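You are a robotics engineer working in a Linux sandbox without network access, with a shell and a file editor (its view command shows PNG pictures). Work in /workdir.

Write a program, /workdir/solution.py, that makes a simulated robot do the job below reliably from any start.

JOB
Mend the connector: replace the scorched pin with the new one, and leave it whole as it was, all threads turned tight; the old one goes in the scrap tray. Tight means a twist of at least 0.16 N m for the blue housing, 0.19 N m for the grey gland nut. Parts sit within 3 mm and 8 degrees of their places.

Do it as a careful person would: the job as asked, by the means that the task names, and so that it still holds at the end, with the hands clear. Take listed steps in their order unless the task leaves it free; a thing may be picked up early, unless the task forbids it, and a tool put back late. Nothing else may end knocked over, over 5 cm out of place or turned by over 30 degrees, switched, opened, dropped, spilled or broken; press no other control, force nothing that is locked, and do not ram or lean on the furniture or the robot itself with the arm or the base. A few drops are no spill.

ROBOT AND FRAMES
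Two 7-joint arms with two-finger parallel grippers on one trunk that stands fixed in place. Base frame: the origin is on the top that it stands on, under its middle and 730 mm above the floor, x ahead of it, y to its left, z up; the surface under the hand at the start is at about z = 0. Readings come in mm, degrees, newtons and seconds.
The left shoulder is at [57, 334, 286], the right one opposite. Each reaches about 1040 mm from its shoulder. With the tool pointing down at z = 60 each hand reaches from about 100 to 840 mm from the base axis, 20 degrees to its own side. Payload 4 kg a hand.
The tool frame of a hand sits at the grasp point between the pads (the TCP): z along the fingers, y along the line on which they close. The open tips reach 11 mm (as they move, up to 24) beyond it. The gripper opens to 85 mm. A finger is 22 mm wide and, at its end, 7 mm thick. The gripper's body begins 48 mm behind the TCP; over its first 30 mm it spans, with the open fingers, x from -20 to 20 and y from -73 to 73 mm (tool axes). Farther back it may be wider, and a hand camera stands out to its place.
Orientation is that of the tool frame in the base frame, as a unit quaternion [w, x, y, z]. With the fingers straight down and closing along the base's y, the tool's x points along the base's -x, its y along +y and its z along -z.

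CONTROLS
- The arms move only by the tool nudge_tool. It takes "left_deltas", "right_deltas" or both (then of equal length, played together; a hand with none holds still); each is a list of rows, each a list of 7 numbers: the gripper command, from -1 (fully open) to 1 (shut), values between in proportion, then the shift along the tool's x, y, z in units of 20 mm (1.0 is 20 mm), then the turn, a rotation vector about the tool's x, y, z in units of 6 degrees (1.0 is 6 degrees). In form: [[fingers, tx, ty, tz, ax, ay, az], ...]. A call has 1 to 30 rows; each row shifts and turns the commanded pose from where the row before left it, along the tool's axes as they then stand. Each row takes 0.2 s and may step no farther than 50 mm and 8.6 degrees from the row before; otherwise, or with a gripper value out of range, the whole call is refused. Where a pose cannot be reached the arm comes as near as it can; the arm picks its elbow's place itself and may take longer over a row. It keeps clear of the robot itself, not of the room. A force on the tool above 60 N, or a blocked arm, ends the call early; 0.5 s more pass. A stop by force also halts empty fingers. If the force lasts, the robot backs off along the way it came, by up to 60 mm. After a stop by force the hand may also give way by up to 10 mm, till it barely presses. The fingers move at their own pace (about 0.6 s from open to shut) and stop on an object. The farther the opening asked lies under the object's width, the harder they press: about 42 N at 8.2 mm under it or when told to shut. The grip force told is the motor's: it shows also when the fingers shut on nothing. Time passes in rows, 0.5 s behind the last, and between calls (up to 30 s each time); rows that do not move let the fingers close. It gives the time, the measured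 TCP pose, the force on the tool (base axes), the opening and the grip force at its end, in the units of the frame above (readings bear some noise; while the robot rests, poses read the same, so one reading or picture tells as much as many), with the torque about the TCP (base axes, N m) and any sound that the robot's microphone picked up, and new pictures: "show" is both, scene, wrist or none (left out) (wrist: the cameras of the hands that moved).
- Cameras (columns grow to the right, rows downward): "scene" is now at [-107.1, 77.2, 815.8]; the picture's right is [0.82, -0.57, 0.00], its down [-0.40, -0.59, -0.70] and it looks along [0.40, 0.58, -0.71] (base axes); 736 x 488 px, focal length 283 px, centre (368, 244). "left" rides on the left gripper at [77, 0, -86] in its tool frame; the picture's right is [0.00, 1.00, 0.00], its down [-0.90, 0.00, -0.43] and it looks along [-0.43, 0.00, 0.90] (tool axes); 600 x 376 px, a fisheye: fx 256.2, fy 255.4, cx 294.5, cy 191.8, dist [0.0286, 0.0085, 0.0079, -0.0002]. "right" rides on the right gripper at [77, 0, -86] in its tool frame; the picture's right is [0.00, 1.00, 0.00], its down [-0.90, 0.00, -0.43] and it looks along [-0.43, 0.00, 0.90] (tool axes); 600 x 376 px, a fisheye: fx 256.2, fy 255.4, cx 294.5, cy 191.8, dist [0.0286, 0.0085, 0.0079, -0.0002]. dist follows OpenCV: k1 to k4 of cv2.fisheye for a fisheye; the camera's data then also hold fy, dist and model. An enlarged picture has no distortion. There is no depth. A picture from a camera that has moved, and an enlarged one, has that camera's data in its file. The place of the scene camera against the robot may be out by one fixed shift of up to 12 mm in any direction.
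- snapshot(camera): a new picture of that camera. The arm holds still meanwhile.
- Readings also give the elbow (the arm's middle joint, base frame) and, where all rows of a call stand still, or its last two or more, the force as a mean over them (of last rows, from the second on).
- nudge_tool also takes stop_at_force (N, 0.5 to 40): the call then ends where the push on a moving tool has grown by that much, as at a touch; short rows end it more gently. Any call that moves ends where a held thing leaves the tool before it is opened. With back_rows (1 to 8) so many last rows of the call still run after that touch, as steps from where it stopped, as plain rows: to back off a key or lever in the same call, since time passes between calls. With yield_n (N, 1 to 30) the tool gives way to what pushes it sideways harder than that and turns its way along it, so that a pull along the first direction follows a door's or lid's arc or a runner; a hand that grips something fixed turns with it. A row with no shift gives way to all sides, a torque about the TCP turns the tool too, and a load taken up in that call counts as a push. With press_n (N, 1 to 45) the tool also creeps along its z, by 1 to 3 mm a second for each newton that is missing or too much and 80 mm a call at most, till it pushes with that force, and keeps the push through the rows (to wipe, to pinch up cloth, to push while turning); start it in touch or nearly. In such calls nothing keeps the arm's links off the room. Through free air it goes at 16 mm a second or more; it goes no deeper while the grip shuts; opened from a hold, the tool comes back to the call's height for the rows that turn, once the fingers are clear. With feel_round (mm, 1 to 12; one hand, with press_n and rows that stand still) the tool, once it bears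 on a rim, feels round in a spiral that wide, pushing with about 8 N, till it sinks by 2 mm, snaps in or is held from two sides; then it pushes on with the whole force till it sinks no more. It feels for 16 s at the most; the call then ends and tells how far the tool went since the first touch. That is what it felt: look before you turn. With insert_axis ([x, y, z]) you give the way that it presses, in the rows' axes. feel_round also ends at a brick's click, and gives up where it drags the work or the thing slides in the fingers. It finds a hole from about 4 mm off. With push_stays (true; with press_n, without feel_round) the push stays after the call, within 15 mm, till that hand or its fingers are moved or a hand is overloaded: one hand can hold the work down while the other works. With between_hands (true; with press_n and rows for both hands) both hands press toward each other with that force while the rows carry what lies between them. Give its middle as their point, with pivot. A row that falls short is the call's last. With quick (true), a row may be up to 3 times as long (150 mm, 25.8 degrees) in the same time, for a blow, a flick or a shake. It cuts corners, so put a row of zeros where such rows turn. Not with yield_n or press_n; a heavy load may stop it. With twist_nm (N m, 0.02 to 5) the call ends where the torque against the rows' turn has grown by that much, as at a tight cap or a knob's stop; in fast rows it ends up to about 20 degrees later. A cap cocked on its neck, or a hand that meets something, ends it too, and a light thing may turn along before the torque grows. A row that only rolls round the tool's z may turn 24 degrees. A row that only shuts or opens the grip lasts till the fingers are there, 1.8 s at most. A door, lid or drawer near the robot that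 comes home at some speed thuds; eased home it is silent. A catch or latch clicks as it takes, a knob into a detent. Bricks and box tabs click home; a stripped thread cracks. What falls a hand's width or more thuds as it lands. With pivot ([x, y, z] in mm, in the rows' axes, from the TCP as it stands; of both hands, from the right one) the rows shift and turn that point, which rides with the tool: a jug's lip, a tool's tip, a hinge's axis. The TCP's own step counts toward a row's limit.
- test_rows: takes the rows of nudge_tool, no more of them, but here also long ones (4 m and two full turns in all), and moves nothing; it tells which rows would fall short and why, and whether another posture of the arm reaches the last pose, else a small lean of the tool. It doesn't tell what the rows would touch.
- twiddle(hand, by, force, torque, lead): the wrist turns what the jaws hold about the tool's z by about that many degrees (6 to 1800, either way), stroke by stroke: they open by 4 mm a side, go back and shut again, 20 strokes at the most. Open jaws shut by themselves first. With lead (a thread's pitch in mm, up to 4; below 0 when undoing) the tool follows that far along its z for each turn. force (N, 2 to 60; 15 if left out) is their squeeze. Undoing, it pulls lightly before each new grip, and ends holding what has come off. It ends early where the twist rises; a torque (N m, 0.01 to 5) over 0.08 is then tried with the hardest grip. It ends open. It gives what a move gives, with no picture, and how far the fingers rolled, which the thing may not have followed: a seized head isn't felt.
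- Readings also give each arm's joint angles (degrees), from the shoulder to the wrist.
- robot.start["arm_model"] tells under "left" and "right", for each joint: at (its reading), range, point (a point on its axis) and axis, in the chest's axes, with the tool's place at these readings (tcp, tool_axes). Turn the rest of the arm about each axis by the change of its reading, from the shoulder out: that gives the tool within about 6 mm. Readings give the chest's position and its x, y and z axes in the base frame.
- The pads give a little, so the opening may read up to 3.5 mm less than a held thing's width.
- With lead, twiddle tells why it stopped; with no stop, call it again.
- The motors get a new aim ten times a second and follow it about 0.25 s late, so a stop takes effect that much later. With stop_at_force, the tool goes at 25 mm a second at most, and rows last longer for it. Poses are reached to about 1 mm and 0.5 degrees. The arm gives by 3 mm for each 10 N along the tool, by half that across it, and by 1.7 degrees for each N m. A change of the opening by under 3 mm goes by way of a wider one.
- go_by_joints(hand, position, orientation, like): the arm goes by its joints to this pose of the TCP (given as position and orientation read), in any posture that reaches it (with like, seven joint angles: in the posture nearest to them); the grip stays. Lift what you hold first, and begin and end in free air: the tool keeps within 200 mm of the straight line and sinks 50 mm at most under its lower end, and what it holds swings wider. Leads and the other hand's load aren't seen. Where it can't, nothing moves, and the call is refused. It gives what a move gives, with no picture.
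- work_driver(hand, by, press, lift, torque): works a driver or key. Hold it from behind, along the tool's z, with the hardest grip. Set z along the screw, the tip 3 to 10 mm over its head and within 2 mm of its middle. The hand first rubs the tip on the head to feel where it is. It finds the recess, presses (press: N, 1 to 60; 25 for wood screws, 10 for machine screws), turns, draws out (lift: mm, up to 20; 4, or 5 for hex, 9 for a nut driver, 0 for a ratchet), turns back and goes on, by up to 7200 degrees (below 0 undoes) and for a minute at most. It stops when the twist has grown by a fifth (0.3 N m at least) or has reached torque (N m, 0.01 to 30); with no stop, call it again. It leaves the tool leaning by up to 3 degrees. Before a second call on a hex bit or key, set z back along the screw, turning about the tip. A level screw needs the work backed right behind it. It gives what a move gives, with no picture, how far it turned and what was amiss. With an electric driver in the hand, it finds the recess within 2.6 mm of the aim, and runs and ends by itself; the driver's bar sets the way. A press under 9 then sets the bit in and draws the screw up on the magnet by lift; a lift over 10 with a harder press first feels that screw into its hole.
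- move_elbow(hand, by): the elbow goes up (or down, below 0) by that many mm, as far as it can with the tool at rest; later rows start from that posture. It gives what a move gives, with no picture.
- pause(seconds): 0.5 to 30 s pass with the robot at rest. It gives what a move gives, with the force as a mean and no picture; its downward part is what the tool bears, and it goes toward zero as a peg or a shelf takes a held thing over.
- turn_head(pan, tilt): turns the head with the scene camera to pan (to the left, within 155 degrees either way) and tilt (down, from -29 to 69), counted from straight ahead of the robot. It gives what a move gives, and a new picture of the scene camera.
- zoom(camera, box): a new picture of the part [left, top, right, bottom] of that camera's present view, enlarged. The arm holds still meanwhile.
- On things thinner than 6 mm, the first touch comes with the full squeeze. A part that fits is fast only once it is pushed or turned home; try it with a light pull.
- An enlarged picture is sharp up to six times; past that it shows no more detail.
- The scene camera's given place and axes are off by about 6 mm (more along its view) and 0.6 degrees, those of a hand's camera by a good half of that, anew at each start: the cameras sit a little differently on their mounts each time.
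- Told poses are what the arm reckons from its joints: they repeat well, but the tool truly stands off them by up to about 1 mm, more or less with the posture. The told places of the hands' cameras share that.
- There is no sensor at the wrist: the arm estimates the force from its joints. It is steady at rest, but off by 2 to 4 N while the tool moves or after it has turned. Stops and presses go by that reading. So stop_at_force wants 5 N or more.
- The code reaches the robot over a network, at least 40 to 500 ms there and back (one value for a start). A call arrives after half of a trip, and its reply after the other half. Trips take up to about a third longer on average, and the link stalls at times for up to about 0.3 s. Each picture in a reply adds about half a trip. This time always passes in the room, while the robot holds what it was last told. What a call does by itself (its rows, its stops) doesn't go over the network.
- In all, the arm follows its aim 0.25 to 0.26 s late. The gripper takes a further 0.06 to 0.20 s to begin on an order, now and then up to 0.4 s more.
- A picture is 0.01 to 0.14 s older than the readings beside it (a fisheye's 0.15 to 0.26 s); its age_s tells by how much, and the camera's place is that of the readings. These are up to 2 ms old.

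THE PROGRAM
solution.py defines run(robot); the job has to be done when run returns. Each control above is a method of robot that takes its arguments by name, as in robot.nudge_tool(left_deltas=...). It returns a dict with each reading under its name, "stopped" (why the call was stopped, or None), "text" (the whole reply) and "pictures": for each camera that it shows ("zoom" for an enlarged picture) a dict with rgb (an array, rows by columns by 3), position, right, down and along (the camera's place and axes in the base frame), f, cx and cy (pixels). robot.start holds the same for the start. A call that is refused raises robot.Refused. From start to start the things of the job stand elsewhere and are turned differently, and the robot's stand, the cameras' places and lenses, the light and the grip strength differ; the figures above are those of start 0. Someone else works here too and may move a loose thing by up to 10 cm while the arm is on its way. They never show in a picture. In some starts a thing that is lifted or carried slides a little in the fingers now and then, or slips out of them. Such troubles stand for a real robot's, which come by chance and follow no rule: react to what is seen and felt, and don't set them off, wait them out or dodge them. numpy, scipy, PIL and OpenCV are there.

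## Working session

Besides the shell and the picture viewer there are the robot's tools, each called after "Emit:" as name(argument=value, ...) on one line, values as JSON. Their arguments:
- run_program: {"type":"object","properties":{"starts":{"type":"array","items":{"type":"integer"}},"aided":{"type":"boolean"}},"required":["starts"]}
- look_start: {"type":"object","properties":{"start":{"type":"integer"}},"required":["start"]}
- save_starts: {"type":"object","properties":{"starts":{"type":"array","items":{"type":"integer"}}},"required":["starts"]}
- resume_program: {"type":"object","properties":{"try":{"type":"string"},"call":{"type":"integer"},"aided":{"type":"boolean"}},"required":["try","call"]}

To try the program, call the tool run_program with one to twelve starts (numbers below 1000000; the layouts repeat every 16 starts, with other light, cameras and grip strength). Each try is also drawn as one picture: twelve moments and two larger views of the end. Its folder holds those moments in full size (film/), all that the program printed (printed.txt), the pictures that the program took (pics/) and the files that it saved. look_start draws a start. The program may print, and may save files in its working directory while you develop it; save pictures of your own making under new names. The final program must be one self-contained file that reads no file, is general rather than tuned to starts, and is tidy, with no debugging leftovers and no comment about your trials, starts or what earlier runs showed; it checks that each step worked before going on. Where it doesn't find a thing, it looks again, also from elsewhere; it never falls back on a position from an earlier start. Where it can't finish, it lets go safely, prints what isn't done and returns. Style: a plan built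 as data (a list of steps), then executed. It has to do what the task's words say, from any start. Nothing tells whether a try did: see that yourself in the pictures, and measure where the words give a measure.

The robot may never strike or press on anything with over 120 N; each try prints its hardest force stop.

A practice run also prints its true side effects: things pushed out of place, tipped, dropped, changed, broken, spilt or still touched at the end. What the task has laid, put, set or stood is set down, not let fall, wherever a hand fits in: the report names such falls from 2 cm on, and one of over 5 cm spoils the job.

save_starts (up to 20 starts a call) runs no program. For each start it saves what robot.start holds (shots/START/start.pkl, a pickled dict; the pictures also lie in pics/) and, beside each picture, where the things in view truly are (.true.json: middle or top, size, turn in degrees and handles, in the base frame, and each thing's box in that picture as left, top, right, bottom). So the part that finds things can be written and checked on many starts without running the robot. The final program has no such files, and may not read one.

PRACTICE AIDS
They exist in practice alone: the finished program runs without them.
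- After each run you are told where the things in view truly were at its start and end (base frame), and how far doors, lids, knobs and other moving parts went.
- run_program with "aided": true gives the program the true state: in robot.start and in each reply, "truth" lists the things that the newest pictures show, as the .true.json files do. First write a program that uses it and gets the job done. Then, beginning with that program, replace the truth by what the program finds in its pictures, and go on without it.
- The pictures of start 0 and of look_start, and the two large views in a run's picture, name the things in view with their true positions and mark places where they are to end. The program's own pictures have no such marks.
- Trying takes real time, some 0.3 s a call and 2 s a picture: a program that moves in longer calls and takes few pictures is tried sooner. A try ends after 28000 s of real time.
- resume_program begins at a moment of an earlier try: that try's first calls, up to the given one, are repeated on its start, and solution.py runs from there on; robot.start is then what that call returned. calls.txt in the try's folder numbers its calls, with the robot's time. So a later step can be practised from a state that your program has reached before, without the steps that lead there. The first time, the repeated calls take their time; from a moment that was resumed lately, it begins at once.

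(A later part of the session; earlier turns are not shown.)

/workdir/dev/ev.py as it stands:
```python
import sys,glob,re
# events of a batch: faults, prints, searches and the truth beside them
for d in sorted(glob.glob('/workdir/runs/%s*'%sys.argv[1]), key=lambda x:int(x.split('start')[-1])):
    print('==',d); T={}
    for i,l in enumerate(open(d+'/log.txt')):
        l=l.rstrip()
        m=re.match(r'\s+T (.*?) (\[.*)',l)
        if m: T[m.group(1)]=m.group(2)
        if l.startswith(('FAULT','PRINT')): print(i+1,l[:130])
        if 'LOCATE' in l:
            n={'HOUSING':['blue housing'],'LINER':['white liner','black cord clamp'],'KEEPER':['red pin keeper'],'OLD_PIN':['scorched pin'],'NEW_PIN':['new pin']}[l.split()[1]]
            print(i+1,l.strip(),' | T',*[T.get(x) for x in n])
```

Emit:
run_program(starts=[5,6,7,8], aided=true)

```text
start 5: the program ran to its end; ended at 1331 s after 306 calls; force stops 0; side effects: none; picture: runs/028_start5/film.png
truly, at the start (base frame, mm): new pin middle [354.0, 424.0, 43.0], turned -135.0 degrees; black cord clamp middle [400.0, 548.0, 119.0], turned -135.0 degrees; blue shroud middle [399.0, 548.0, 49.0], turned -135.0 degrees; blue housing middle [400.0, 548.0, 105.0], turned -135.0 degrees; grey gland nut middle [400.0, 548.0, 143.0], turned -135.0 degrees; scrap top [251.0, 470.0, 14.0], turned -135.0 degrees; switch bar leaflet middle [513.0, -103.0, 133.0], turned -135.0 degrees; grey back box middle [346.0, 64.0, 13.0], turned -135.0 degrees; frame rest middle [410.0, 0.0, 5.0], turned -135.0 degrees; white face plate middle [332.0, -78.0, 15.0], turned -135.0 degrees; black grid middle [488.0, 78.0, 15.0], turned -135.0 degrees; steel holder middle [400.0, 548.0, 28.0], turned -135.0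 degrees; cream dimmer knob middle [247.0, -71.0, 8.0], turned -135.0 degrees; repair work board middle [400.0, 548.0, 20.0], turned -135.0 degrees; red rocker middle [209.0, -32.0, 6.0], turned -135.0 degrees; black skirt ring middle [509.0, 431.0, 14.0], turned -135.0 degrees
truly, at the end (base frame, mm): new pin middle [354.0, 425.0, 43.0], turned -135.0 degrees; blue pin middle [387.0, 545.0, 63.0], turned -135.0 degrees; green pin middle [409.0, 539.0, 63.0], turned -135.0 degrees; red pin keeper middle [418.0, 666.0, 24.0], turned -168.0 degrees; white liner middle [519.0, 570.0, 25.0], turned 143.0 degrees; black cord clamp middle [519.0, 570.0, 46.0], turned 142.0 degrees; blue shroud middle [400.0, 548.0, 49.0], turned -135.0 degrees; blue housing middle [505.0, 655.0, 49.0], turned 52.0 degrees; grey gland nut middle [505.0, 655.0, 87.0], turned 52.0 degrees; scorched pin middle [253.0, 471.0, 19.0], turned 160.0 degrees; scrap top [251.0, 470.0, 14.0], turned -135.0 degrees; switch bar leaflet middle [513.0, -103.0, 133.0], turned -135.0 degrees; steel holder middle [400.0, 548.0, 28.0], turned -135.0 degrees; frame rest middle [410.0, 0.0, 5.0], turned -135.0 degrees; grey back box middle [346.0, 64.0, 13.0], turned -135.0 degrees; repair work board middle [400.0, 548.0, 20.0], turned -135.0 degrees
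FAULT slip ('housing', True) 27
unscrew the housing and set it aside: the housing slipped out of the fingers
FAULT slip ('liner', True) 23
set aside the liner with the cord clamp: the liner slipped out of the fingers
FAULT slip ('keeper', True) 40
set aside the pin keeper: the keeper slipped out of the fingers
FAULT slip ('scorched pin', True) 33
lay the scorched pin in the scrap tray: the scorched pin slipped out of the fingers
FAULT slip ('new pin', False) 26
put in the new pin: the new pin slipped out of the fingers
put in the new pin: the new pin lies where the hand cannot get at it
put in the new pin: the new pin is not to be seen
put in the new pin: the new pin is not to be seen
put in the new pin: the new pin is not to be seen
put in the new pin: the new pin is not to be seen
put in the new pin: the new pin is not to be seen
put in the new pin: the new pin is not to be seen
Not done: put in the new pin; put back the pin keeper; put back the liner with the cord clamp; put back the housing; screw the housing tight; screw the gland nut tight

start 6: the program ran to its end; ended at 1969 s after 363 calls; force stops 0; side effects: none; picture: runs/028_start6/film.png
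truly, at the start (base frame, mm): new pin middle [354.0, 424.0, 43.0], turned -135.0 degrees; black cord clamp middle [400.0, 548.0, 119.0], turned -135.0 degrees; blue shroud middle [399.0, 548.0, 49.0], turned -135.0 degrees; blue housing middle [400.0, 548.0, 105.0], turned -135.0 degrees; grey gland nut middle [400.0, 548.0, 143.0], turned -135.0 degrees; scrap top [251.0, 470.0, 14.0], turned -135.0 degrees; grey back box middle [346.0, 64.0, 13.0], turned -135.0 degrees; switch bar leaflet middle [513.0, -103.0, 133.0], turned -135.0 degrees; frame rest middle [410.0, 0.0, 5.0], turned -135.0 degrees; black grid middle [488.0, 78.0, 15.0], turned -135.0 degrees; white face plate middle [332.0, -78.0, 15.0], turned -135.0 degrees; red switch module middle [481.0, 184.0, 13.0], turned -135.0 degrees; cream dimmer knob middle [247.0, -71.0, 8.0], turned -135.0 degrees; steel holder middle [400.0, 548.0, 28.0], turned -135.0 degrees; grey dimmer module middle [428.0, 237.0, 14.0], turned -135.0 degrees; red rocker middle [209.0, -32.0, 6.0], turned -135.0 degrees
truly, at the end (base frame, mm): new pin middle [353.0, 424.0, 43.0], turned -132.0 degrees; blue pin middle [387.0, 545.0, 63.0], turned -135.0 degrees; green pin middle [408.0, 539.0, 63.0], turned -130.0 degrees; red pin keeper middle [518.0, 599.0, 24.0], turned -136.0 degrees; white liner middle [495.0, 569.0, 31.0], turned -42.0 degrees; black cord clamp middle [536.0, 553.0, 23.0], turned -24.0 degrees; blue shroud middle [399.0, 548.0, 49.0], turned -135.0 degrees; blue housing middle [488.0, 667.0, 49.0], turned 56.0 degrees; grey gland nut middle [488.0, 667.0, 87.0], turned 56.0 degrees; scorched pin middle [252.0, 475.0, 19.0], turned 158.0 degrees; scrap top [249.0, 468.0, 14.0], turned -135.0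 degrees; steel holder middle [400.0, 548.0, 28.0], turned -135.0 degrees; grey back box middle [346.0, 64.0, 13.0], turned -135.0 degrees; repair work board middle [400.0, 548.0, 20.0], turned -135.0 degrees; switch bar leaflet middle [513.0, -103.0, 133.0], turned -135.0 degrees; frame rest middle [410.0, 0.0, 5.0], turned -135.0 degrees
FAULT slip ('housing', True) 68
unscrew the housing and set it aside: the housing slipped out of the fingers
FAULT slip ('liner', True) 66
set aside the liner with the cord clamp: the liner slipped out of the fingers
set aside the liner with the cord clamp: the liner is not to be seen
set aside the liner with the cord clamp: the liner is not to be seen
set aside the liner with the cord clamp: the liner is not to be seen
set aside the liner with the cord clamp: the liner is not to be seen
set aside the liner with the cord clamp: the liner is not to be seen
FAULT slip ('keeper', True) 43
set aside the pin keeper: the keeper slipped out of the fingers
set aside the pin keeper: the place on the board is taken
FAULT slip ('keeper', False) 35
set aside the pin keeper: the keeper slipped out of the fingers
set aside the pin keeper: the keeper lies where the hand cannot get at it
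FAULT slip ('scorched pin', True) 25
lay the scorched pin in the scrap tray: the scorched pin slipped out of the fingers
FAULT slip ('new pin', False) 21
put in the new pin: the new pin slipped out of the fingers
put in the new pin: the new pin lies where the hand cannot get at it
put in the new pin: the new pin is not to be seen
put in the new pin: the new pin is not to be seen
put in the new pin: the new pin is not to be seen
put in the new pin: the new pin is not to be seen
put in the new pin: the new pin is not to be seen
put in the new pin: the new pin is not to be seen
Not done: put in the new pin; put back the pin keeper; put back the liner with the cord clamp; put back the housing; screw the housing tight; screw the gland nut tight

start 7: the program ran to its end; ended at 828 s after 271 calls; force stops 0; side effects: none; picture: runs/028_start7/film.png
truly, at the start (base frame, mm): new pin middle [354.0, 424.0, 43.0], turned -135.0 degrees; black cord clamp middle [400.0, 548.0, 119.0], turned -135.0 degrees; blue shroud middle [399.0, 548.0, 49.0], turned -135.0 degrees; blue housing middle [400.0, 548.0, 105.0], turned -135.0 degrees; grey gland nut middle [400.0, 548.0, 143.0], turned -135.0 degrees; scrap top [251.0, 470.0, 14.0], turned -135.0 degrees; grey back box middle [346.0, 64.0, 13.0], turned -135.0 degrees; frame rest middle [410.0, 0.0, 5.0], turned -135.0 degrees; switch bar leaflet middle [513.0, -103.0, 133.0], turned -135.0 degrees; black grid middle [488.0, 78.0, 15.0], turned -135.0 degrees; steel holder middle [400.0, 548.0, 28.0], turned -135.0 degrees; white face plate middle [332.0, -78.0, 15.0], turned -135.0 degrees; black skirt ring middle [509.0, 431.0, 14.0], turned -135.0 degrees; repair work board middle [400.0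, 548.0, 20.0], turned -135.0 degrees; red switch module middle [481.0, 184.0, 13.0], turned -135.0 degrees; brass lamp shell middle [460.0, 382.0, 13.0], turned -135.0 degrees
truly, at the end (base frame, mm): new pin middle [354.0, 463.0, 15.0], turned 84.0 degrees; blue pin middle [387.0, 544.0, 63.0], turned -136.0 degrees; green pin middle [408.0, 539.0, 63.0], turned -135.0 degrees; red pin keeper middle [510.0, 550.0, 24.0], turned -135.0 degrees; white liner middle [429.0, 660.0, 25.0], turned -153.0 degrees; black cord clamp middle [430.0, 661.0, 46.0], turned -154.0 degrees; blue shroud middle [399.0, 548.0, 49.0], turned -135.0 degrees; blue housing middle [517.0, 636.0, 49.0], turned 57.0 degrees; grey gland nut middle [517.0, 636.0, 87.0], turned 57.0 degrees; scorched pin middle [251.0, 475.0, 19.0], turned 145.0 degrees; scrap top [250.0, 469.0, 14.0], turned -135.0 degrees; steel holder middle [400.0, 548.0, 28.0], turned -135.0 degrees; grey back box middle [346.0, 64.0, 13.0], turned -135.0 degrees; repair work board middle [400.0, 548.0, 20.0], turned -135.0 degrees; frame rest middle [410.0, 0.0, 5.0], turned -135.0 degrees; switch bar leaflet middle [513.0, -103.0, 133.0], turned -135.0 degrees
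FAULT slip ('housing', True) 69
unscrew the housing and set it aside: the housing slipped out of the fingers
FAULT slip ('liner', True) 53
set aside the liner with the cord clamp: the liner slipped out of the fingers
FAULT slip ('keeper', True) 37
set aside the pin keeper: the keeper slipped out of the fingers
FAULT slip ('scorched pin', True) 21
lay the scorched pin in the scrap tray: the scorched pin slipped out of the fingers
FAULT slip ('new pin', False) 47
put in the new pin: the new pin slipped out of the fingers
put in the new pin: something is in the way of the hand
put in the new pin: something is in the way of the hand
put in the new pin: something is in the way of the hand
put in the new pin: something is in the way of the hand
put in the new pin: something is in the way of the hand
put in the new pin: something is in the way of the hand
put in the new pin: something is in the way of the hand
Not done: put in the new pin; put back the pin keeper; put back the liner with the cord clamp; put back the housing; screw the housing tight; screw the gland nut tight

start 8: the program ran to its end; ended at 1828 s after 501 calls; force stops 0; side effects: none; picture: runs/028_start8/film.png
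truly, at the start (base frame, mm): new pin middle [354.0, 424.0, 43.0], turned -135.0 degrees; black cord clamp middle [400.0, 548.0, 119.0], turned -135.0 degrees; blue shroud middle [399.0, 548.0, 49.0], turned -135.0 degrees; blue housing middle [400.0, 548.0, 105.0], turned -135.0 degrees; grey gland nut middle [400.0, 548.0, 143.0], turned -135.0 degrees; scrap top [251.0, 470.0, 14.0], turned -135.0 degrees; switch bar leaflet middle [513.0, -103.0, 133.0], turned -135.0 degrees; grey back box middle [346.0, 64.0, 13.0], turned -135.0 degrees; frame rest middle [410.0, 0.0, 5.0], turned -135.0 degrees; white face plate middle [332.0, -78.0, 15.0], turned -135.0 degrees; black grid middle [488.0, 78.0, 15.0], turned -135.0 degrees; cream dimmer knob middle [247.0, -71.0, 8.0], turned -135.0 degrees; steel holder middle [400.0, 548.0, 28.0], turned -135.0 degrees; red rocker middle [209.0, -32.0, 6.0], turned -135.0 degrees; repair work board middle [400.0, 548.0, 20.0], turned -135.0 degrees; red switch module middle [481.0, 184.0, 13.0], turned -135.0 degrees
truly, at the end (base frame, mm): new pin middle [404.0, 559.0, 63.0], turned -34.0 degrees; blue pin middle [387.0, 544.0, 63.0], turned -135.0 degrees; green pin middle [409.0, 538.0, 63.0], turned -135.0 degrees; red pin keeper middle [399.0, 546.0, 92.0], turned -135.0 degrees; black cord clamp middle [400.0, 548.0, 119.0], turned -110.0 degrees; blue shroud middle [400.0, 547.0, 49.0], turned -135.0 degrees; blue housing middle [400.0, 547.0, 105.0], turned 55.0 degrees; grey gland nut middle [400.0, 547.0, 143.0], turned 55.0 degrees; scorched pin middle [248.0, 473.0, 19.0], turned 146.0 degrees; scrap top [250.0, 469.0, 14.0], turned -135.0 degrees; switch bar leaflet middle [513.0, -103.0, 133.0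], turned -135.0 degrees; steel holder middle [400.0, 547.0, 28.0], turned -135.0 degrees; grey back box middle [346.0, 64.0, 13.0], turned -135.0 degrees; repair work board middle [400.0, 547.0, 20.0], turned -135.0 degrees; frame rest middle [410.0, 0.0, 5.0], turned -135.0 degrees; white face plate middle [332.0, -78.0, 15.0], turned -135.0 degrees
FAULT slip ('housing', True) 28
unscrew the housing and set it aside: the housing slipped out of the fingers
FAULT slip ('liner', True) 68
set aside the liner with the cord clamp: the liner slipped out of the fingers
FAULT slip ('keeper', True) 35
set aside the pin keeper: the keeper slipped out of the fingers
FAULT slip ('scorched pin', True) 33
lay the scorched pin in the scrap tray: the scorched pin slipped out of the fingers
FAULT slip ('new pin', False) 29
put in the new pin: the new pin slipped out of the fingers
put in the new pin: the new pin is not to be seen
put in the new pin: the new pin is not to be seen
put in the new pin: the new pin is not to be seen
put in the new pin: the new pin is not to be seen
put in the new pin: the new pin lies where the hand cannot get at it
put in the new pin: the new pin is not to be seen
FAULT slip ('keeper', False) 53
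put back the pin keeper: the keeper slipped out of the fingers
FAULT slip ('liner', False) 50
put back the liner with the cord clamp: the liner slipped out of the fingers
put back the liner with the cord clamp: the liner does not sit where it was put
FAULT slip ('housing', False) 35
put back the housing: the housing slipped out of the fingers
The connector is mended and the scorched pin lies in the scrap tray.
```

```bash
cd /workdir; python3 dev/ev.py 028 | grep -v 'slipped out' | cut -c1-200 | awk '{k=$0; sub(/^[0-9]+ /,"",k); if (k!=p) print; p=k}' | awk '/LOCATE/{c[$3]++; if(c[$3]>5) next} /^==/{delete c} {print}'
```

```text
== /workdir/runs/028_start5
59 FAULT slip ('housing', True) 27 [0.0, -0.0, 0.0] 0
71 LOCATE HOUSING q=0.88 mid=[400.2, 549.2, 115.4] lean=0 way=85 17s  | T [400.0, 548.0, 111.0] -78.0 0 [72.0, 150.0]
112 FAULT slip ('liner', True) 23 [-0.0, -0.0, 0.0] 0
123 LOCATE LINER q=0.75 mid=[399.8, 548.6, 105.0] lean=2 way=94 18s  | T None None
128 LOCATE LINER q=0.64 mid=[399.9, 548.7, 105.8] lean=2 way=142 24s  | T None None
177 FAULT slip ('keeper', True) 40 [-2.5, -3.5, 0.0] 0
189 LOCATE KEEPER q=0.74 mid=[396.4, 547.5, 107.8] lean=0 way=132 20s  | T [396.0, 547.0, 108.0] -135.0 0 [94.0, 121.0]
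194 LOCATE KEEPER q=0.80 mid=[396.3, 547.6, 107.6] lean=0 way=-177 26s  | T [396.0, 547.0, 108.0] -135.0 0 [94.0, 121.0]
233 FAULT slip ('scorched pin', True) 33 [-0.0, 0.0, 0.0] 0
244 LOCATE OLD_PIN q=0.80 mid=[403.5, 562.4, 63.4] lean=1 way=-80 41s  | T None
291 FAULT slip ('new pin', False) 26 [-0.0, -0.0, 0.0] 0
302 LOCATE NEW_PIN q=0.58 mid=[353.9, 425.6, 44.7] lean=2 way=-2 40s  | T None
307 LOCATE NEW_PIN q=0.59 mid=[351.3, 425.1, 43.4] lean=6 way=-0 34s  | T None
312 LOCATE NEW_PIN q=0.69 mid=[388.0, 549.5, 66.1] lean=22 way=-96 84s  | T None
313 PRINT put in the new pin: the new pin lies where the hand cannot get at it
319 LOCATE NEW_PIN q=0.56 mid=[354.6, 426.0, 44.0] lean=1 way=85 39s  | T None
324 LOCATE NEW_PIN q=0.63 mid=[354.3, 426.9, 44.2] lean=1 way=-91 33s  | T None
330 PRINT put in the new pin: the new pin is not to be seen
347 PRINT put in the new pin: the new pin is not to be seen
364 PRINT put in the new pin: the new pin is not to be seen
381 PRINT put in the new pin: the new pin is not to be seen
398 PRINT put in the new pin: the new pin is not to be seen
415 PRINT put in the new pin: the new pin is not to be seen
418 PRINT Not done: put in the new pin; put back the pin keeper; put back the liner with the cord clamp; put back the housing; screw t
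== /workdir/runs/028_start6
62 FAULT slip ('housing', True) 68 [1.7, 1.2, 0.0] 0
74 LOCATE HOUSING q=0.80 mid=[399.9, 550.2, 114.1] lean=0 way=-134 17s  | T [400.0, 548.0, 111.0] -73.0 0 [72.0, 150.0]
116 FAULT slip ('liner', True) 66 [3.9, 1.3, 0.0] 0
130 LOCATE LINER q=0.40 mid=[503.4, 447.0, 42.9] lean=6 way=40 24s  | T [488.0, 555.0, 32.0] -50.0 156 [7.0, 58.0] [536.0, 553.0, 23.0] -24.0 133 [-3.0, 50.0]
135 LOCATE LINER q=0.39 mid=[509.6, 443.0, 18.1] lean=89 way=44 23s  | T [488.0, 555.0, 32.0] -50.0 156 [7.0, 58.0] [536.0, 553.0, 23.0] -24.0 133 [-3.0, 50.0]
140 LOCATE LINER q=0.51 mid=[564.7, 373.8, 9.4] lean=86 way=-42 36s  | T [488.0, 555.0, 32.0] -50.0 156 [7.0, 58.0] [536.0, 553.0, 23.0] -24.0 133 [-3.0, 50.0]
141 PRINT set aside the liner with the cord clamp: the liner is not to be seen
147 LOCATE LINER q=0.47 mid=[393.8, 553.8, 58.5] lean=94 way=128 21s  | T [488.0, 555.0, 32.0] -50.0 156 [7.0, 58.0] [536.0, 553.0, 23.0] -24.0 133 [-3.0, 50.0]
152 LOCATE LINER q=0.50 mid=[385.4, 554.5, 117.0] lean=20 way=142 22s  | T [488.0, 555.0, 32.0] -50.0 156 [7.0, 58.0] [536.0, 553.0, 23.0] -24.0 133 [-3.0, 50.0]
158 PRINT set aside the liner with the cord clamp: the liner is not to be seen
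175 PRINT set aside the liner with the cord clamp: the liner is not to be seen
192 PRINT set aside the liner with the cord clamp: the liner is not to be seen
209 PRINT set aside the liner with the cord clamp: the liner is not to be seen
236 FAULT slip ('keeper', True) 43 [-1.2, -3.4, 0.0] 0
248 LOCATE KEEPER q=0.77 mid=[395.6, 550.0, 106.2] lean=1 way=-45 28s  | T [395.0, 549.0, 108.0] -136.0 0 [94.0, 121.0]
278 PRINT set aside the pin keeper: the place on the board is taken
279 FAULT slip ('keeper', False) 35 [4.0, -2.3, 0.0] 0
292 LOCATE KEEPER q=0.92 mid=[517.2, 599.6, -0.7] lean=173 way=-147 25s  | T [519.0, 599.0, 24.0] -136.0 0 [10.0, 37.0]
293 PRINT set aside the pin keeper: the keeper lies where the hand cannot get at it
299 LOCATE KEEPER q=0.78 mid=[518.5, 600.4, 22.9] lean=0 way=-166 26s  | T [519.0, 599.0, 24.0] -136.0 0 [10.0, 37.0]
310 FAULT slip ('scorched pin', True) 25 [-0.0, 0.0, 0.0] 0
321 LOCATE OLD_PIN q=0.83 mid=[402.4, 562.8, 61.1] lean=1 way=-84 41s  | T None
365 FAULT slip ('new pin', False) 21 [-0.0, 0.0, 0.0] 0
376 LOCATE NEW_PIN q=0.55 mid=[353.3, 425.3, 44.5] lean=4 way=92 36s  | T None
381 LOCATE NEW_PIN q=0.60 mid=[351.9, 424.8, 38.7] lean=4 way=40 37s  | T None
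386 LOCATE NEW_PIN q=0.67 mid=[388.4, 550.5, 67.6] lean=22 way=-96 72s  | T None
387 PRINT put in the new pin: the new pin lies where the hand cannot get at it
393 LOCATE NEW_PIN q=0.49 mid=[353.1, 426.7, 42.5] lean=1 way=-78 30s  | T None
398 LOCATE NEW_PIN q=0.58 mid=[353.4, 427.2, 42.4] lean=2 way=-99 28s  | T None
404 PRINT put in the new pin: the new pin is not to be seen
421 PRINT put in the new pin: the new pin is not to be seen
438 PRINT put in the new pin: the new pin is not to be seen
455 PRINT put in the new pin: the new pin is not to be seen
472 PRINT put in the new pin: the new pin is not to be seen
489 PRINT put in the new pin: the new pin is not to be seen
492 PRINT Not done: put in the new pin; put back the pin keeper; put back the liner with the cord clamp; put back the housing; screw t
== /workdir/runs/028_start7
58 FAULT slip ('housing', True) 69 [-0.9, 0.3, 0.0] 0
69 LOCATE HOUSING q=0.77 mid=[399.2, 548.6, 114.8] lean=0 way=-117 19s  | T [400.0, 548.0, 111.0] -73.0 0 [72.0, 150.0]
115 FAULT slip ('liner', True) 53 [-4.4, -2.1, 0.0] 0
128 LOCATE LINER q=0.67 mid=[401.2, 548.6, 105.1] lean=3 way=58 23s  | T [401.0, 548.0, 98.0] -138.0 0 [83.0, 113.0] [402.0, 549.0, 119.0] -138.0 0 [109.0, 128.0]
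133 LOCATE LINER q=0.67 mid=[401.4, 548.3, 105.3] lean=3 way=64 24s  | T [401.0, 548.0, 98.0] -138.0 0 [83.0, 113.0] [402.0, 549.0, 119.0] -138.0 0 [109.0, 128.0]
138 LOCATE LINER q=0.73 mid=[401.8, 549.0, 105.0] lean=1 way=63 38s  | T [401.0, 548.0, 98.0] -138.0 0 [83.0, 113.0] [402.0, 549.0, 119.0] -138.0 0 [109.0, 128.0]
185 FAULT slip ('keeper', True) 37 [0.0, 1.2, 0.0] 0
196 LOCATE KEEPER q=0.66 mid=[398.6, 547.9, 91.8] lean=1 way=-16 25s  | T None
201 LOCATE KEEPER q=0.64 mid=[398.3, 548.5, 92.7] lean=5 way=102 27s  | T None
206 LOCATE KEEPER q=0.67 mid=[398.9, 548.4, 91.2] lean=1 way=68 40s  | T None
246 FAULT slip ('scorched pin', True) 21 [-0.0, 0.0, 0.0] 0
257 LOCATE OLD_PIN q=0.77 mid=[401.6, 561.4, 62.1] lean=2 way=-47 41s  | T None
300 FAULT slip ('new pin', False) 47 [-3.1, 0.2, 0.0] 0
312 LOCATE NEW_PIN q=0.69 mid=[355.8, 485.7, 10.6] lean=90 way=47 42s  | T [354.0, 463.0, 15.0] 84.0 86 [5.0, 25.0]
317 LOCATE NEW_PIN q=0.62 mid=[361.1, 485.2, -3.1] lean=91 way=46 42s  | T [354.0, 463.0, 15.0] 84.0 86 [5.0, 25.0]
322 LOCATE NEW_PIN q=0.59 mid=[334.5, 209.3, 14.1] lean=82 way=-42 67s  | T [354.0, 463.0, 15.0] 84.0 86 [5.0, 25.0]
328 PRINT put in the new pin: something is in the way of the hand
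367 PRINT Not done: put in the new pin; put back the pin keeper; put back the liner with the cord clamp; put back the housing; screw t
== /workdir/runs/028_start8
59 FAULT slip ('housing', True) 28 [-0.0, 0.0, 0.0] 0
71 LOCATE HOUSING q=0.85 mid=[399.4, 546.8, 115.1] lean=0 way=-152 20s  | T [399.0, 548.0, 111.0] -78.0 0 [72.0, 150.0]
113 FAULT slip ('liner', True) 68 [-0.9, 1.4, 0.0] 0
125 LOCATE LINER q=0.82 mid=[399.1, 549.1, 105.2] lean=3 way=107 21s  | T None [400.0, 550.0, 119.0] -139.0 0 [109.0, 128.0]
174 FAULT slip ('keeper', True) 35 [0.1, 3.3, 0.0] 0
186 LOCATE KEEPER q=0.79 mid=[401.5, 545.8, 107.9] lean=0 way=-170 23s  | T [402.0, 547.0, 108.0] -135.0 0 [94.0, 121.0]
225 FAULT slip ('scorched pin', True) 33 [-0.0, 0.0, 0.0] 0
236 LOCATE OLD_PIN q=0.81 mid=[402.1, 559.0, 62.9] lean=0 way=-22 41s  | T None
279 FAULT slip ('new pin', False) 29 [-0.0, 0.0, 0.0] 0
290 LOCATE NEW_PIN q=0.62 mid=[352.7, 423.8, 41.9] lean=1 way=-120 36s  | T None
295 LOCATE NEW_PIN q=0.61 mid=[352.7, 423.3, 42.8] lean=1 way=-170 40s  | T None
300 LOCATE NEW_PIN q=0.54 mid=[332.9, 205.2, 9.1] lean=93 way=-48 74s  | T None
301 PRINT put in the new pin: the new pin is not to be seen
307 LOCATE NEW_PIN q=0.60 mid=[353.2, 424.2, 41.0] lean=2 way=-152 39s  | T None
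312 LOCATE NEW_PIN q=0.65 mid=[379.4, 485.2, 3.8] lean=91 way=136 38s  | T None
318 PRINT put in the new pin: the new pin is not to be seen
335 PRINT put in the new pin: the new pin is not to be seen
352 PRINT put in the new pin: the new pin is not to be seen
369 PRINT put in the new pin: the new pin lies where the hand cannot get at it
386 PRINT put in the new pin: the new pin is not to be seen
448 FAULT slip ('keeper', False) 53 [1.3, -0.7, 0.0] 0
460 LOCATE KEEPER q=0.86 mid=[513.8, 559.8, 23.8] lean=0 way=107 28s  | T [514.0, 561.0, 24.0] -136.0 0 [10.0, 37.0]
503 FAULT slip ('liner', False) 50 [1.9, 2.4, 0.0] 0
516 LOCATE LINER q=0.81 mid=[418.2, 667.4, 33.4] lean=4 way=10 20s  | T [417.0, 668.0, 25.0] -154.0 0 [10.0, 40.0] [419.0, 668.0, 46.0] -157.0 5 [35.0, 58.0]
527 LOCATE LINER q=0.78 mid=[418.5, 667.3, 34.8] lean=3 way=11 20s  | T [417.0, 668.0, 25.0] -154.0 0 [10.0, 40.0] [419.0, 668.0, 46.0] -157.0 5 [35.0, 58.0]
568 PRINT put back the liner with the cord clamp: the liner does not sit where it was put
576 LOCATE LINER q=0.70 mid=[400.0, 548.5, 105.7] lean=3 way=-13 21s  | T [400.0, 548.0, 98.0] -108.0 0 [83.0, 113.0] [401.0, 549.0, 119.0] -111.0 4 [108.0, 131.0]
581 LOCATE LINER q=0.72 mid=[400.6, 548.8, 106.1] lean=4 way=-112 26s  | T [400.0, 548.0, 98.0] -108.0 0 [83.0, 113.0] [401.0, 549.0, 119.0] -111.0 4 [108.0, 131.0]
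596 FAULT slip ('housing', False) 35 [-2.8, -3.8, 0.0] 0
608 LOCATE HOUSING q=0.90 mid=[499.1, 646.3, 53.0] lean=0 way=-177 16s  | T [499.0, 647.0, 49.0] 53.0 0 [10.0, 88.0]
696 PRINT The connector is mended and the scorched pin lies in the scrap tray.
```

```bash
cd /workdir && ls && wc -l src/*.py src_v1/*.py dev/*.py && cat build.sh && cat src/a_geometry.py src/b_shapes.py
```

```text
build.sh
dev
pics
runs
shots
solution.py
src
src_v1
start0
tmp
    92 src/a_geometry.py
    96 src/b_shapes.py
   300 src/c_vision.py
   147 src/d_hand.py
   781 src/e_job.py
    92 src_v1/a_geometry.py
    96 src_v1/b_shapes.py
   274 src_v1/c_vision.py
   146 src_v1/d_hand.py
   702 src_v1/e_job.py
    15 dev/e1.py
    68 dev/e2.py
    85 dev/e3.py
    12 dev/ev.py
    24 dev/faults.py
   133 dev/lib.py
    13 dev/mont.py
    15 dev/scan.py
    19 dev/sum.py
    12 dev/t1.py
    13 dev/t2.py
    21 dev/t3.py
    62 dev/t4.py
     9 dev/t5.py
    16 dev/t6.py
    16 dev/t7.py
    34 dev/tools.py
    67 dev/wrap.py
    33 dev/x1.py
  3393 total
#!/bin/bash
cd /workdir; cat src/*.py "$@" > solution.py; python3 -m pyflakes solution.py 2>/dev/null | head; python3 -c "import solution"; rm -f log.txt; wc -l solution.py
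"""Mends the connector: takes it apart, swaps the scorched pin for the new one and puts it together.

One hand does the work. Parts are found by fitting their outlines to the pictures of that hand's
camera. Lengths are in mm, angles in degrees, forces in newtons.
"""
from collections import namedtuple
from dataclasses import dataclass, field

import cv2
import numpy as np
from scipy.spatial.transform import Rotation

# ---------------------------------------------------------------- geometry

UP = np.array([0., 0., 1.])


def turn(vector):
    """The rotation matrix of a rotation vector in degrees."""
    return Rotation.from_rotvec(vector, degrees=True).as_matrix()


def turn_vector(matrix):
    return Rotation.from_matrix(matrix).as_rotvec(degrees=True)


def unit(vectors):
    return vectors / np.maximum(np.linalg.norm(vectors, axis=-1, keepdims=True), 1e-9)


def heading(angle):
    return np.array([np.cos(np.radians(angle)), np.sin(np.radians(angle)), 0.])


def bearing(vector):
    return float(np.degrees(np.arctan2(vector[1], vector[0])))


def nearest_angle(angle, near, period=360.):
    return near + (angle - near + period / 2) % period - period / 2


def apart(a, b):
    """The level distance between two points."""
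    return float(np.hypot(a[0] - b[0], a[1] - b[1]))


def at_height(point, z):
    return np.array([point[0], point[1], z], float)


@dataclass
class Pose:
    at: np.ndarray
    axes: np.ndarray = field(default_factory=lambda: np.eye(3))

    def outer(self, points):
        return np.asarray(points, float) @ self.axes.T + self.at

    def inner(self, points):
        return (np.asarray(points, float) - self.at) @ self.axes

    def __matmul__(self, other):
        return Pose(self.outer(other.at), self.axes @ other.axes)

    def inverse(self):
        return Pose(-self.at @ self.axes, self.axes.T)

    def shifted(self, by):
        return Pose(self.at + by, self.axes)

    @property
    def axis(self):
        return self.axes[:, 2]

    @property
    def lean(self):
        return float(np.degrees(np.arccos(np.clip(self.axes[2, 2], -1, 1))))

    @property
    def yaw(self):
        return bearing(self.axes[:, 0])


def upright(at, yaw=0.):
    return Pose(np.array(at, float), turn(UP * yaw))


def tool_axes(yaw, pitch=0.):
    """Fingers down, the camera opposite to the heading yaw; pitch leans the wrist toward yaw."""
    return turn(UP * yaw) @ np.diag([-1., 1., -1.]) @ turn([0, pitch, 0])

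# ---------------------------------------------------------------- the parts

Wall = namedtuple('Wall', 'r0 z0 r1 z1 cue x y', defaults=(0., 0.))
Ring = namedtuple('Ring', 'r z cue x y', defaults=(0., 0.))


@dataclass
class Shape:
    """Turned parts, z up from the foot. A cue names the colour step that is seen at an edge."""
    walls: list
    rings: list

    def __add__(self, other):
        return Shape(self.walls + other.walls, self.rings + other.rings)

    def moved(self, by):
        x, y, z = by
        return Shape([w._replace(x=w.x + x, y=w.y + y, z0=w.z0 + z, z1=w.z1 + z) for w in self.walls],
                     [r._replace(x=r.x + x, y=r.y + y, z=r.z + z) for r in self.rings])

    @property
    def height(self):
        return max(wall.z1 for wall in self.walls)

    @property
    def radius(self):
        return max(wall.r0 + np.hypot(wall.x, wall.y) for wall in self.walls)

    def skin(self):
        """Points all over the walls."""
        circle = np.array([heading(angle) for angle in range(0, 360, 15)])
        return np.vstack([circle * np.interp(z, [w.z0, w.z1], [w.r0, w.r1]) + [w.x, w.y, z]
                          for w in self.walls for z in np.linspace(w.z0, w.z1, 2 + int((w.z1 - w.z0) / 8))])

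    def contains(self, points):
        inside, z = np.zeros(points.shape[:-1], bool), points[..., 2]
        for w in self.walls:
            r = np.hypot(points[..., 0] - w.x, points[..., 1] - w.y)
            inside |= (z >= w.z0) & (z <= w.z1) & (r < np.interp(z, [w.z0, w.z1], [w.r0, w.r1]) - .15)
        return inside

    def outline(self, eye, spacing):
        """Points on the edges as seen from eye, with their tangents, outward normals and cues."""
        pieces = []
        for ring in self.rings:
            angles = np.linspace(0, 2 * np.pi, max(12, int(2 * np.pi * ring.r / spacing)), endpoint=False)
            out = np.stack([np.cos(angles), np.sin(angles), 0 * angles], -1)
            pieces.append((out * ring.r + [ring.x, ring.y, ring.z], np.cross(UP, out), out, ring.cue))
        for w in self.walls:
            sight, slope = eye - [w.x, w.y, w.z0], (w.r1 - w.r0) / (w.z1 - w.z0)
            grazing = (w.r0 + slope * sight[2]) / max(np.hypot(sight[0], sight[1]), 1e-6)
            if w.cue is None or abs(grazing) > .95:
                continue
            count = max(2, int((w.z1 - w.z0) * np.hypot(*unit(sight)[:2]) / spacing))
            rise = (np.arange(count)[:, None] + .5) / count * (w.z1 - w.z0)
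            for side in (-1, 1):
                out = heading(bearing(sight) + side * np.degrees(np.arccos(grazing)))
                points = out * (w.r0 + slope * rise) + UP * rise + [w.x, w.y, w.z0]
                pieces.append((points, 0 * points + unit(UP + slope * out), 0 * points + out, w.cue))
        points, tangents, normals = (np.vstack([piece[i] for piece in pieces]) for i in range(3))
        return points, tangents, normals, np.concatenate([[piece[3]] * len(piece[0]) for piece in pieces])


def pin_shape(metal, sleeve, top):
    return Shape(
        [Wall(3, 2, 3, 42, metal), Wall(5.8, 42, 5.8, 46, metal), Wall(4.55, 46, 4.55, 60, sleeve),
         Wall(4.55, 60, 3, 62, None)],
        [Ring(3, 2, metal), Ring(5.8, 42, metal), Ring(5.8, 46, 'any'), Ring(4.55, 60, 'any'), Ring(2.2, 62, top)])


PIN_PLACES = [13 * heading(angle) for angle in (0, 120, 240)]
ANY_PIN = pin_shape('any', 'any', 'any')
NEW_PIN = pin_shape('any', 'dark', 'dark')
OLD_PIN = pin_shape('dark', 'dark', 'any')
HOUSING = Shape(
    [Wall(27.25, 0, 27.25, 54, 'blue'), Wall(27.25, 54, 15, 68, 'blue'),
     Wall(17.3, 68, 17.3, 80.5, None), Wall(17.3, 80.5, 13, 87, None)],
    [Ring(27.25, 0, 'blue'), Ring(27.25, 54, 'blue'), Ring(13, 87, 'any'), Ring(6.9, 87, 'dark')])
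LINER = Shape(
    [Wall(20.9, 0, 20.9, 30, 'any'), Wall(20.9, 30, 20.9, 33, 'dark'), Wall(9.8, 33, 9.8, 45, None)],
    [Ring(20.9, 0, 'any'), Ring(20.9, 30, 'dark'), Ring(20.9, 33, 'dark')])
KEEPER = Shape(
    [Wall(20.45, 0, 20.45, 5, 'red'), Wall(5, 5, 5, 26, None), Wall(5, 26, 4, 27, None)],
    [Ring(20.45, 0, 'red'), Ring(20.45, 5, 'red'), Ring(4, 27, 'any')]
    + [Ring(5.05, 5, 'any', x, y) for x, y, _ in PIN_PLACES])
# The holder with the shroud and its white insert; heights count from the board's top.
SHROUD = Shape(
    [Wall(32, 10, 32, 36, None), Wall(25, 36, 25, 49, None), Wall(27.9, 49, 27.9, 56, 'blue'),
     Wall(23, 56, 23, 64, None)],
    [Ring(27.9, 56, 'blue'), Ring(23, 56, 'not blue'), Ring(23, 64, 'not blue')])
EMPTY_HOLE = Shape([], [Ring(3.4, 64, 'dark')]).moved(PIN_PLACES[0])
PLATE = Shape([Wall(72, 0, 72, 10, None)], [])
BLOCK = Shape([Wall(15, 0, 15, 30, None)], [])
TRAY = Shape([Wall(45, 0, 45, 22, None, x) for x in (-20, 20)], [])
TRAY_SIZE, TRAY_FLOOR = np.array([110., 80.]), 4.
```

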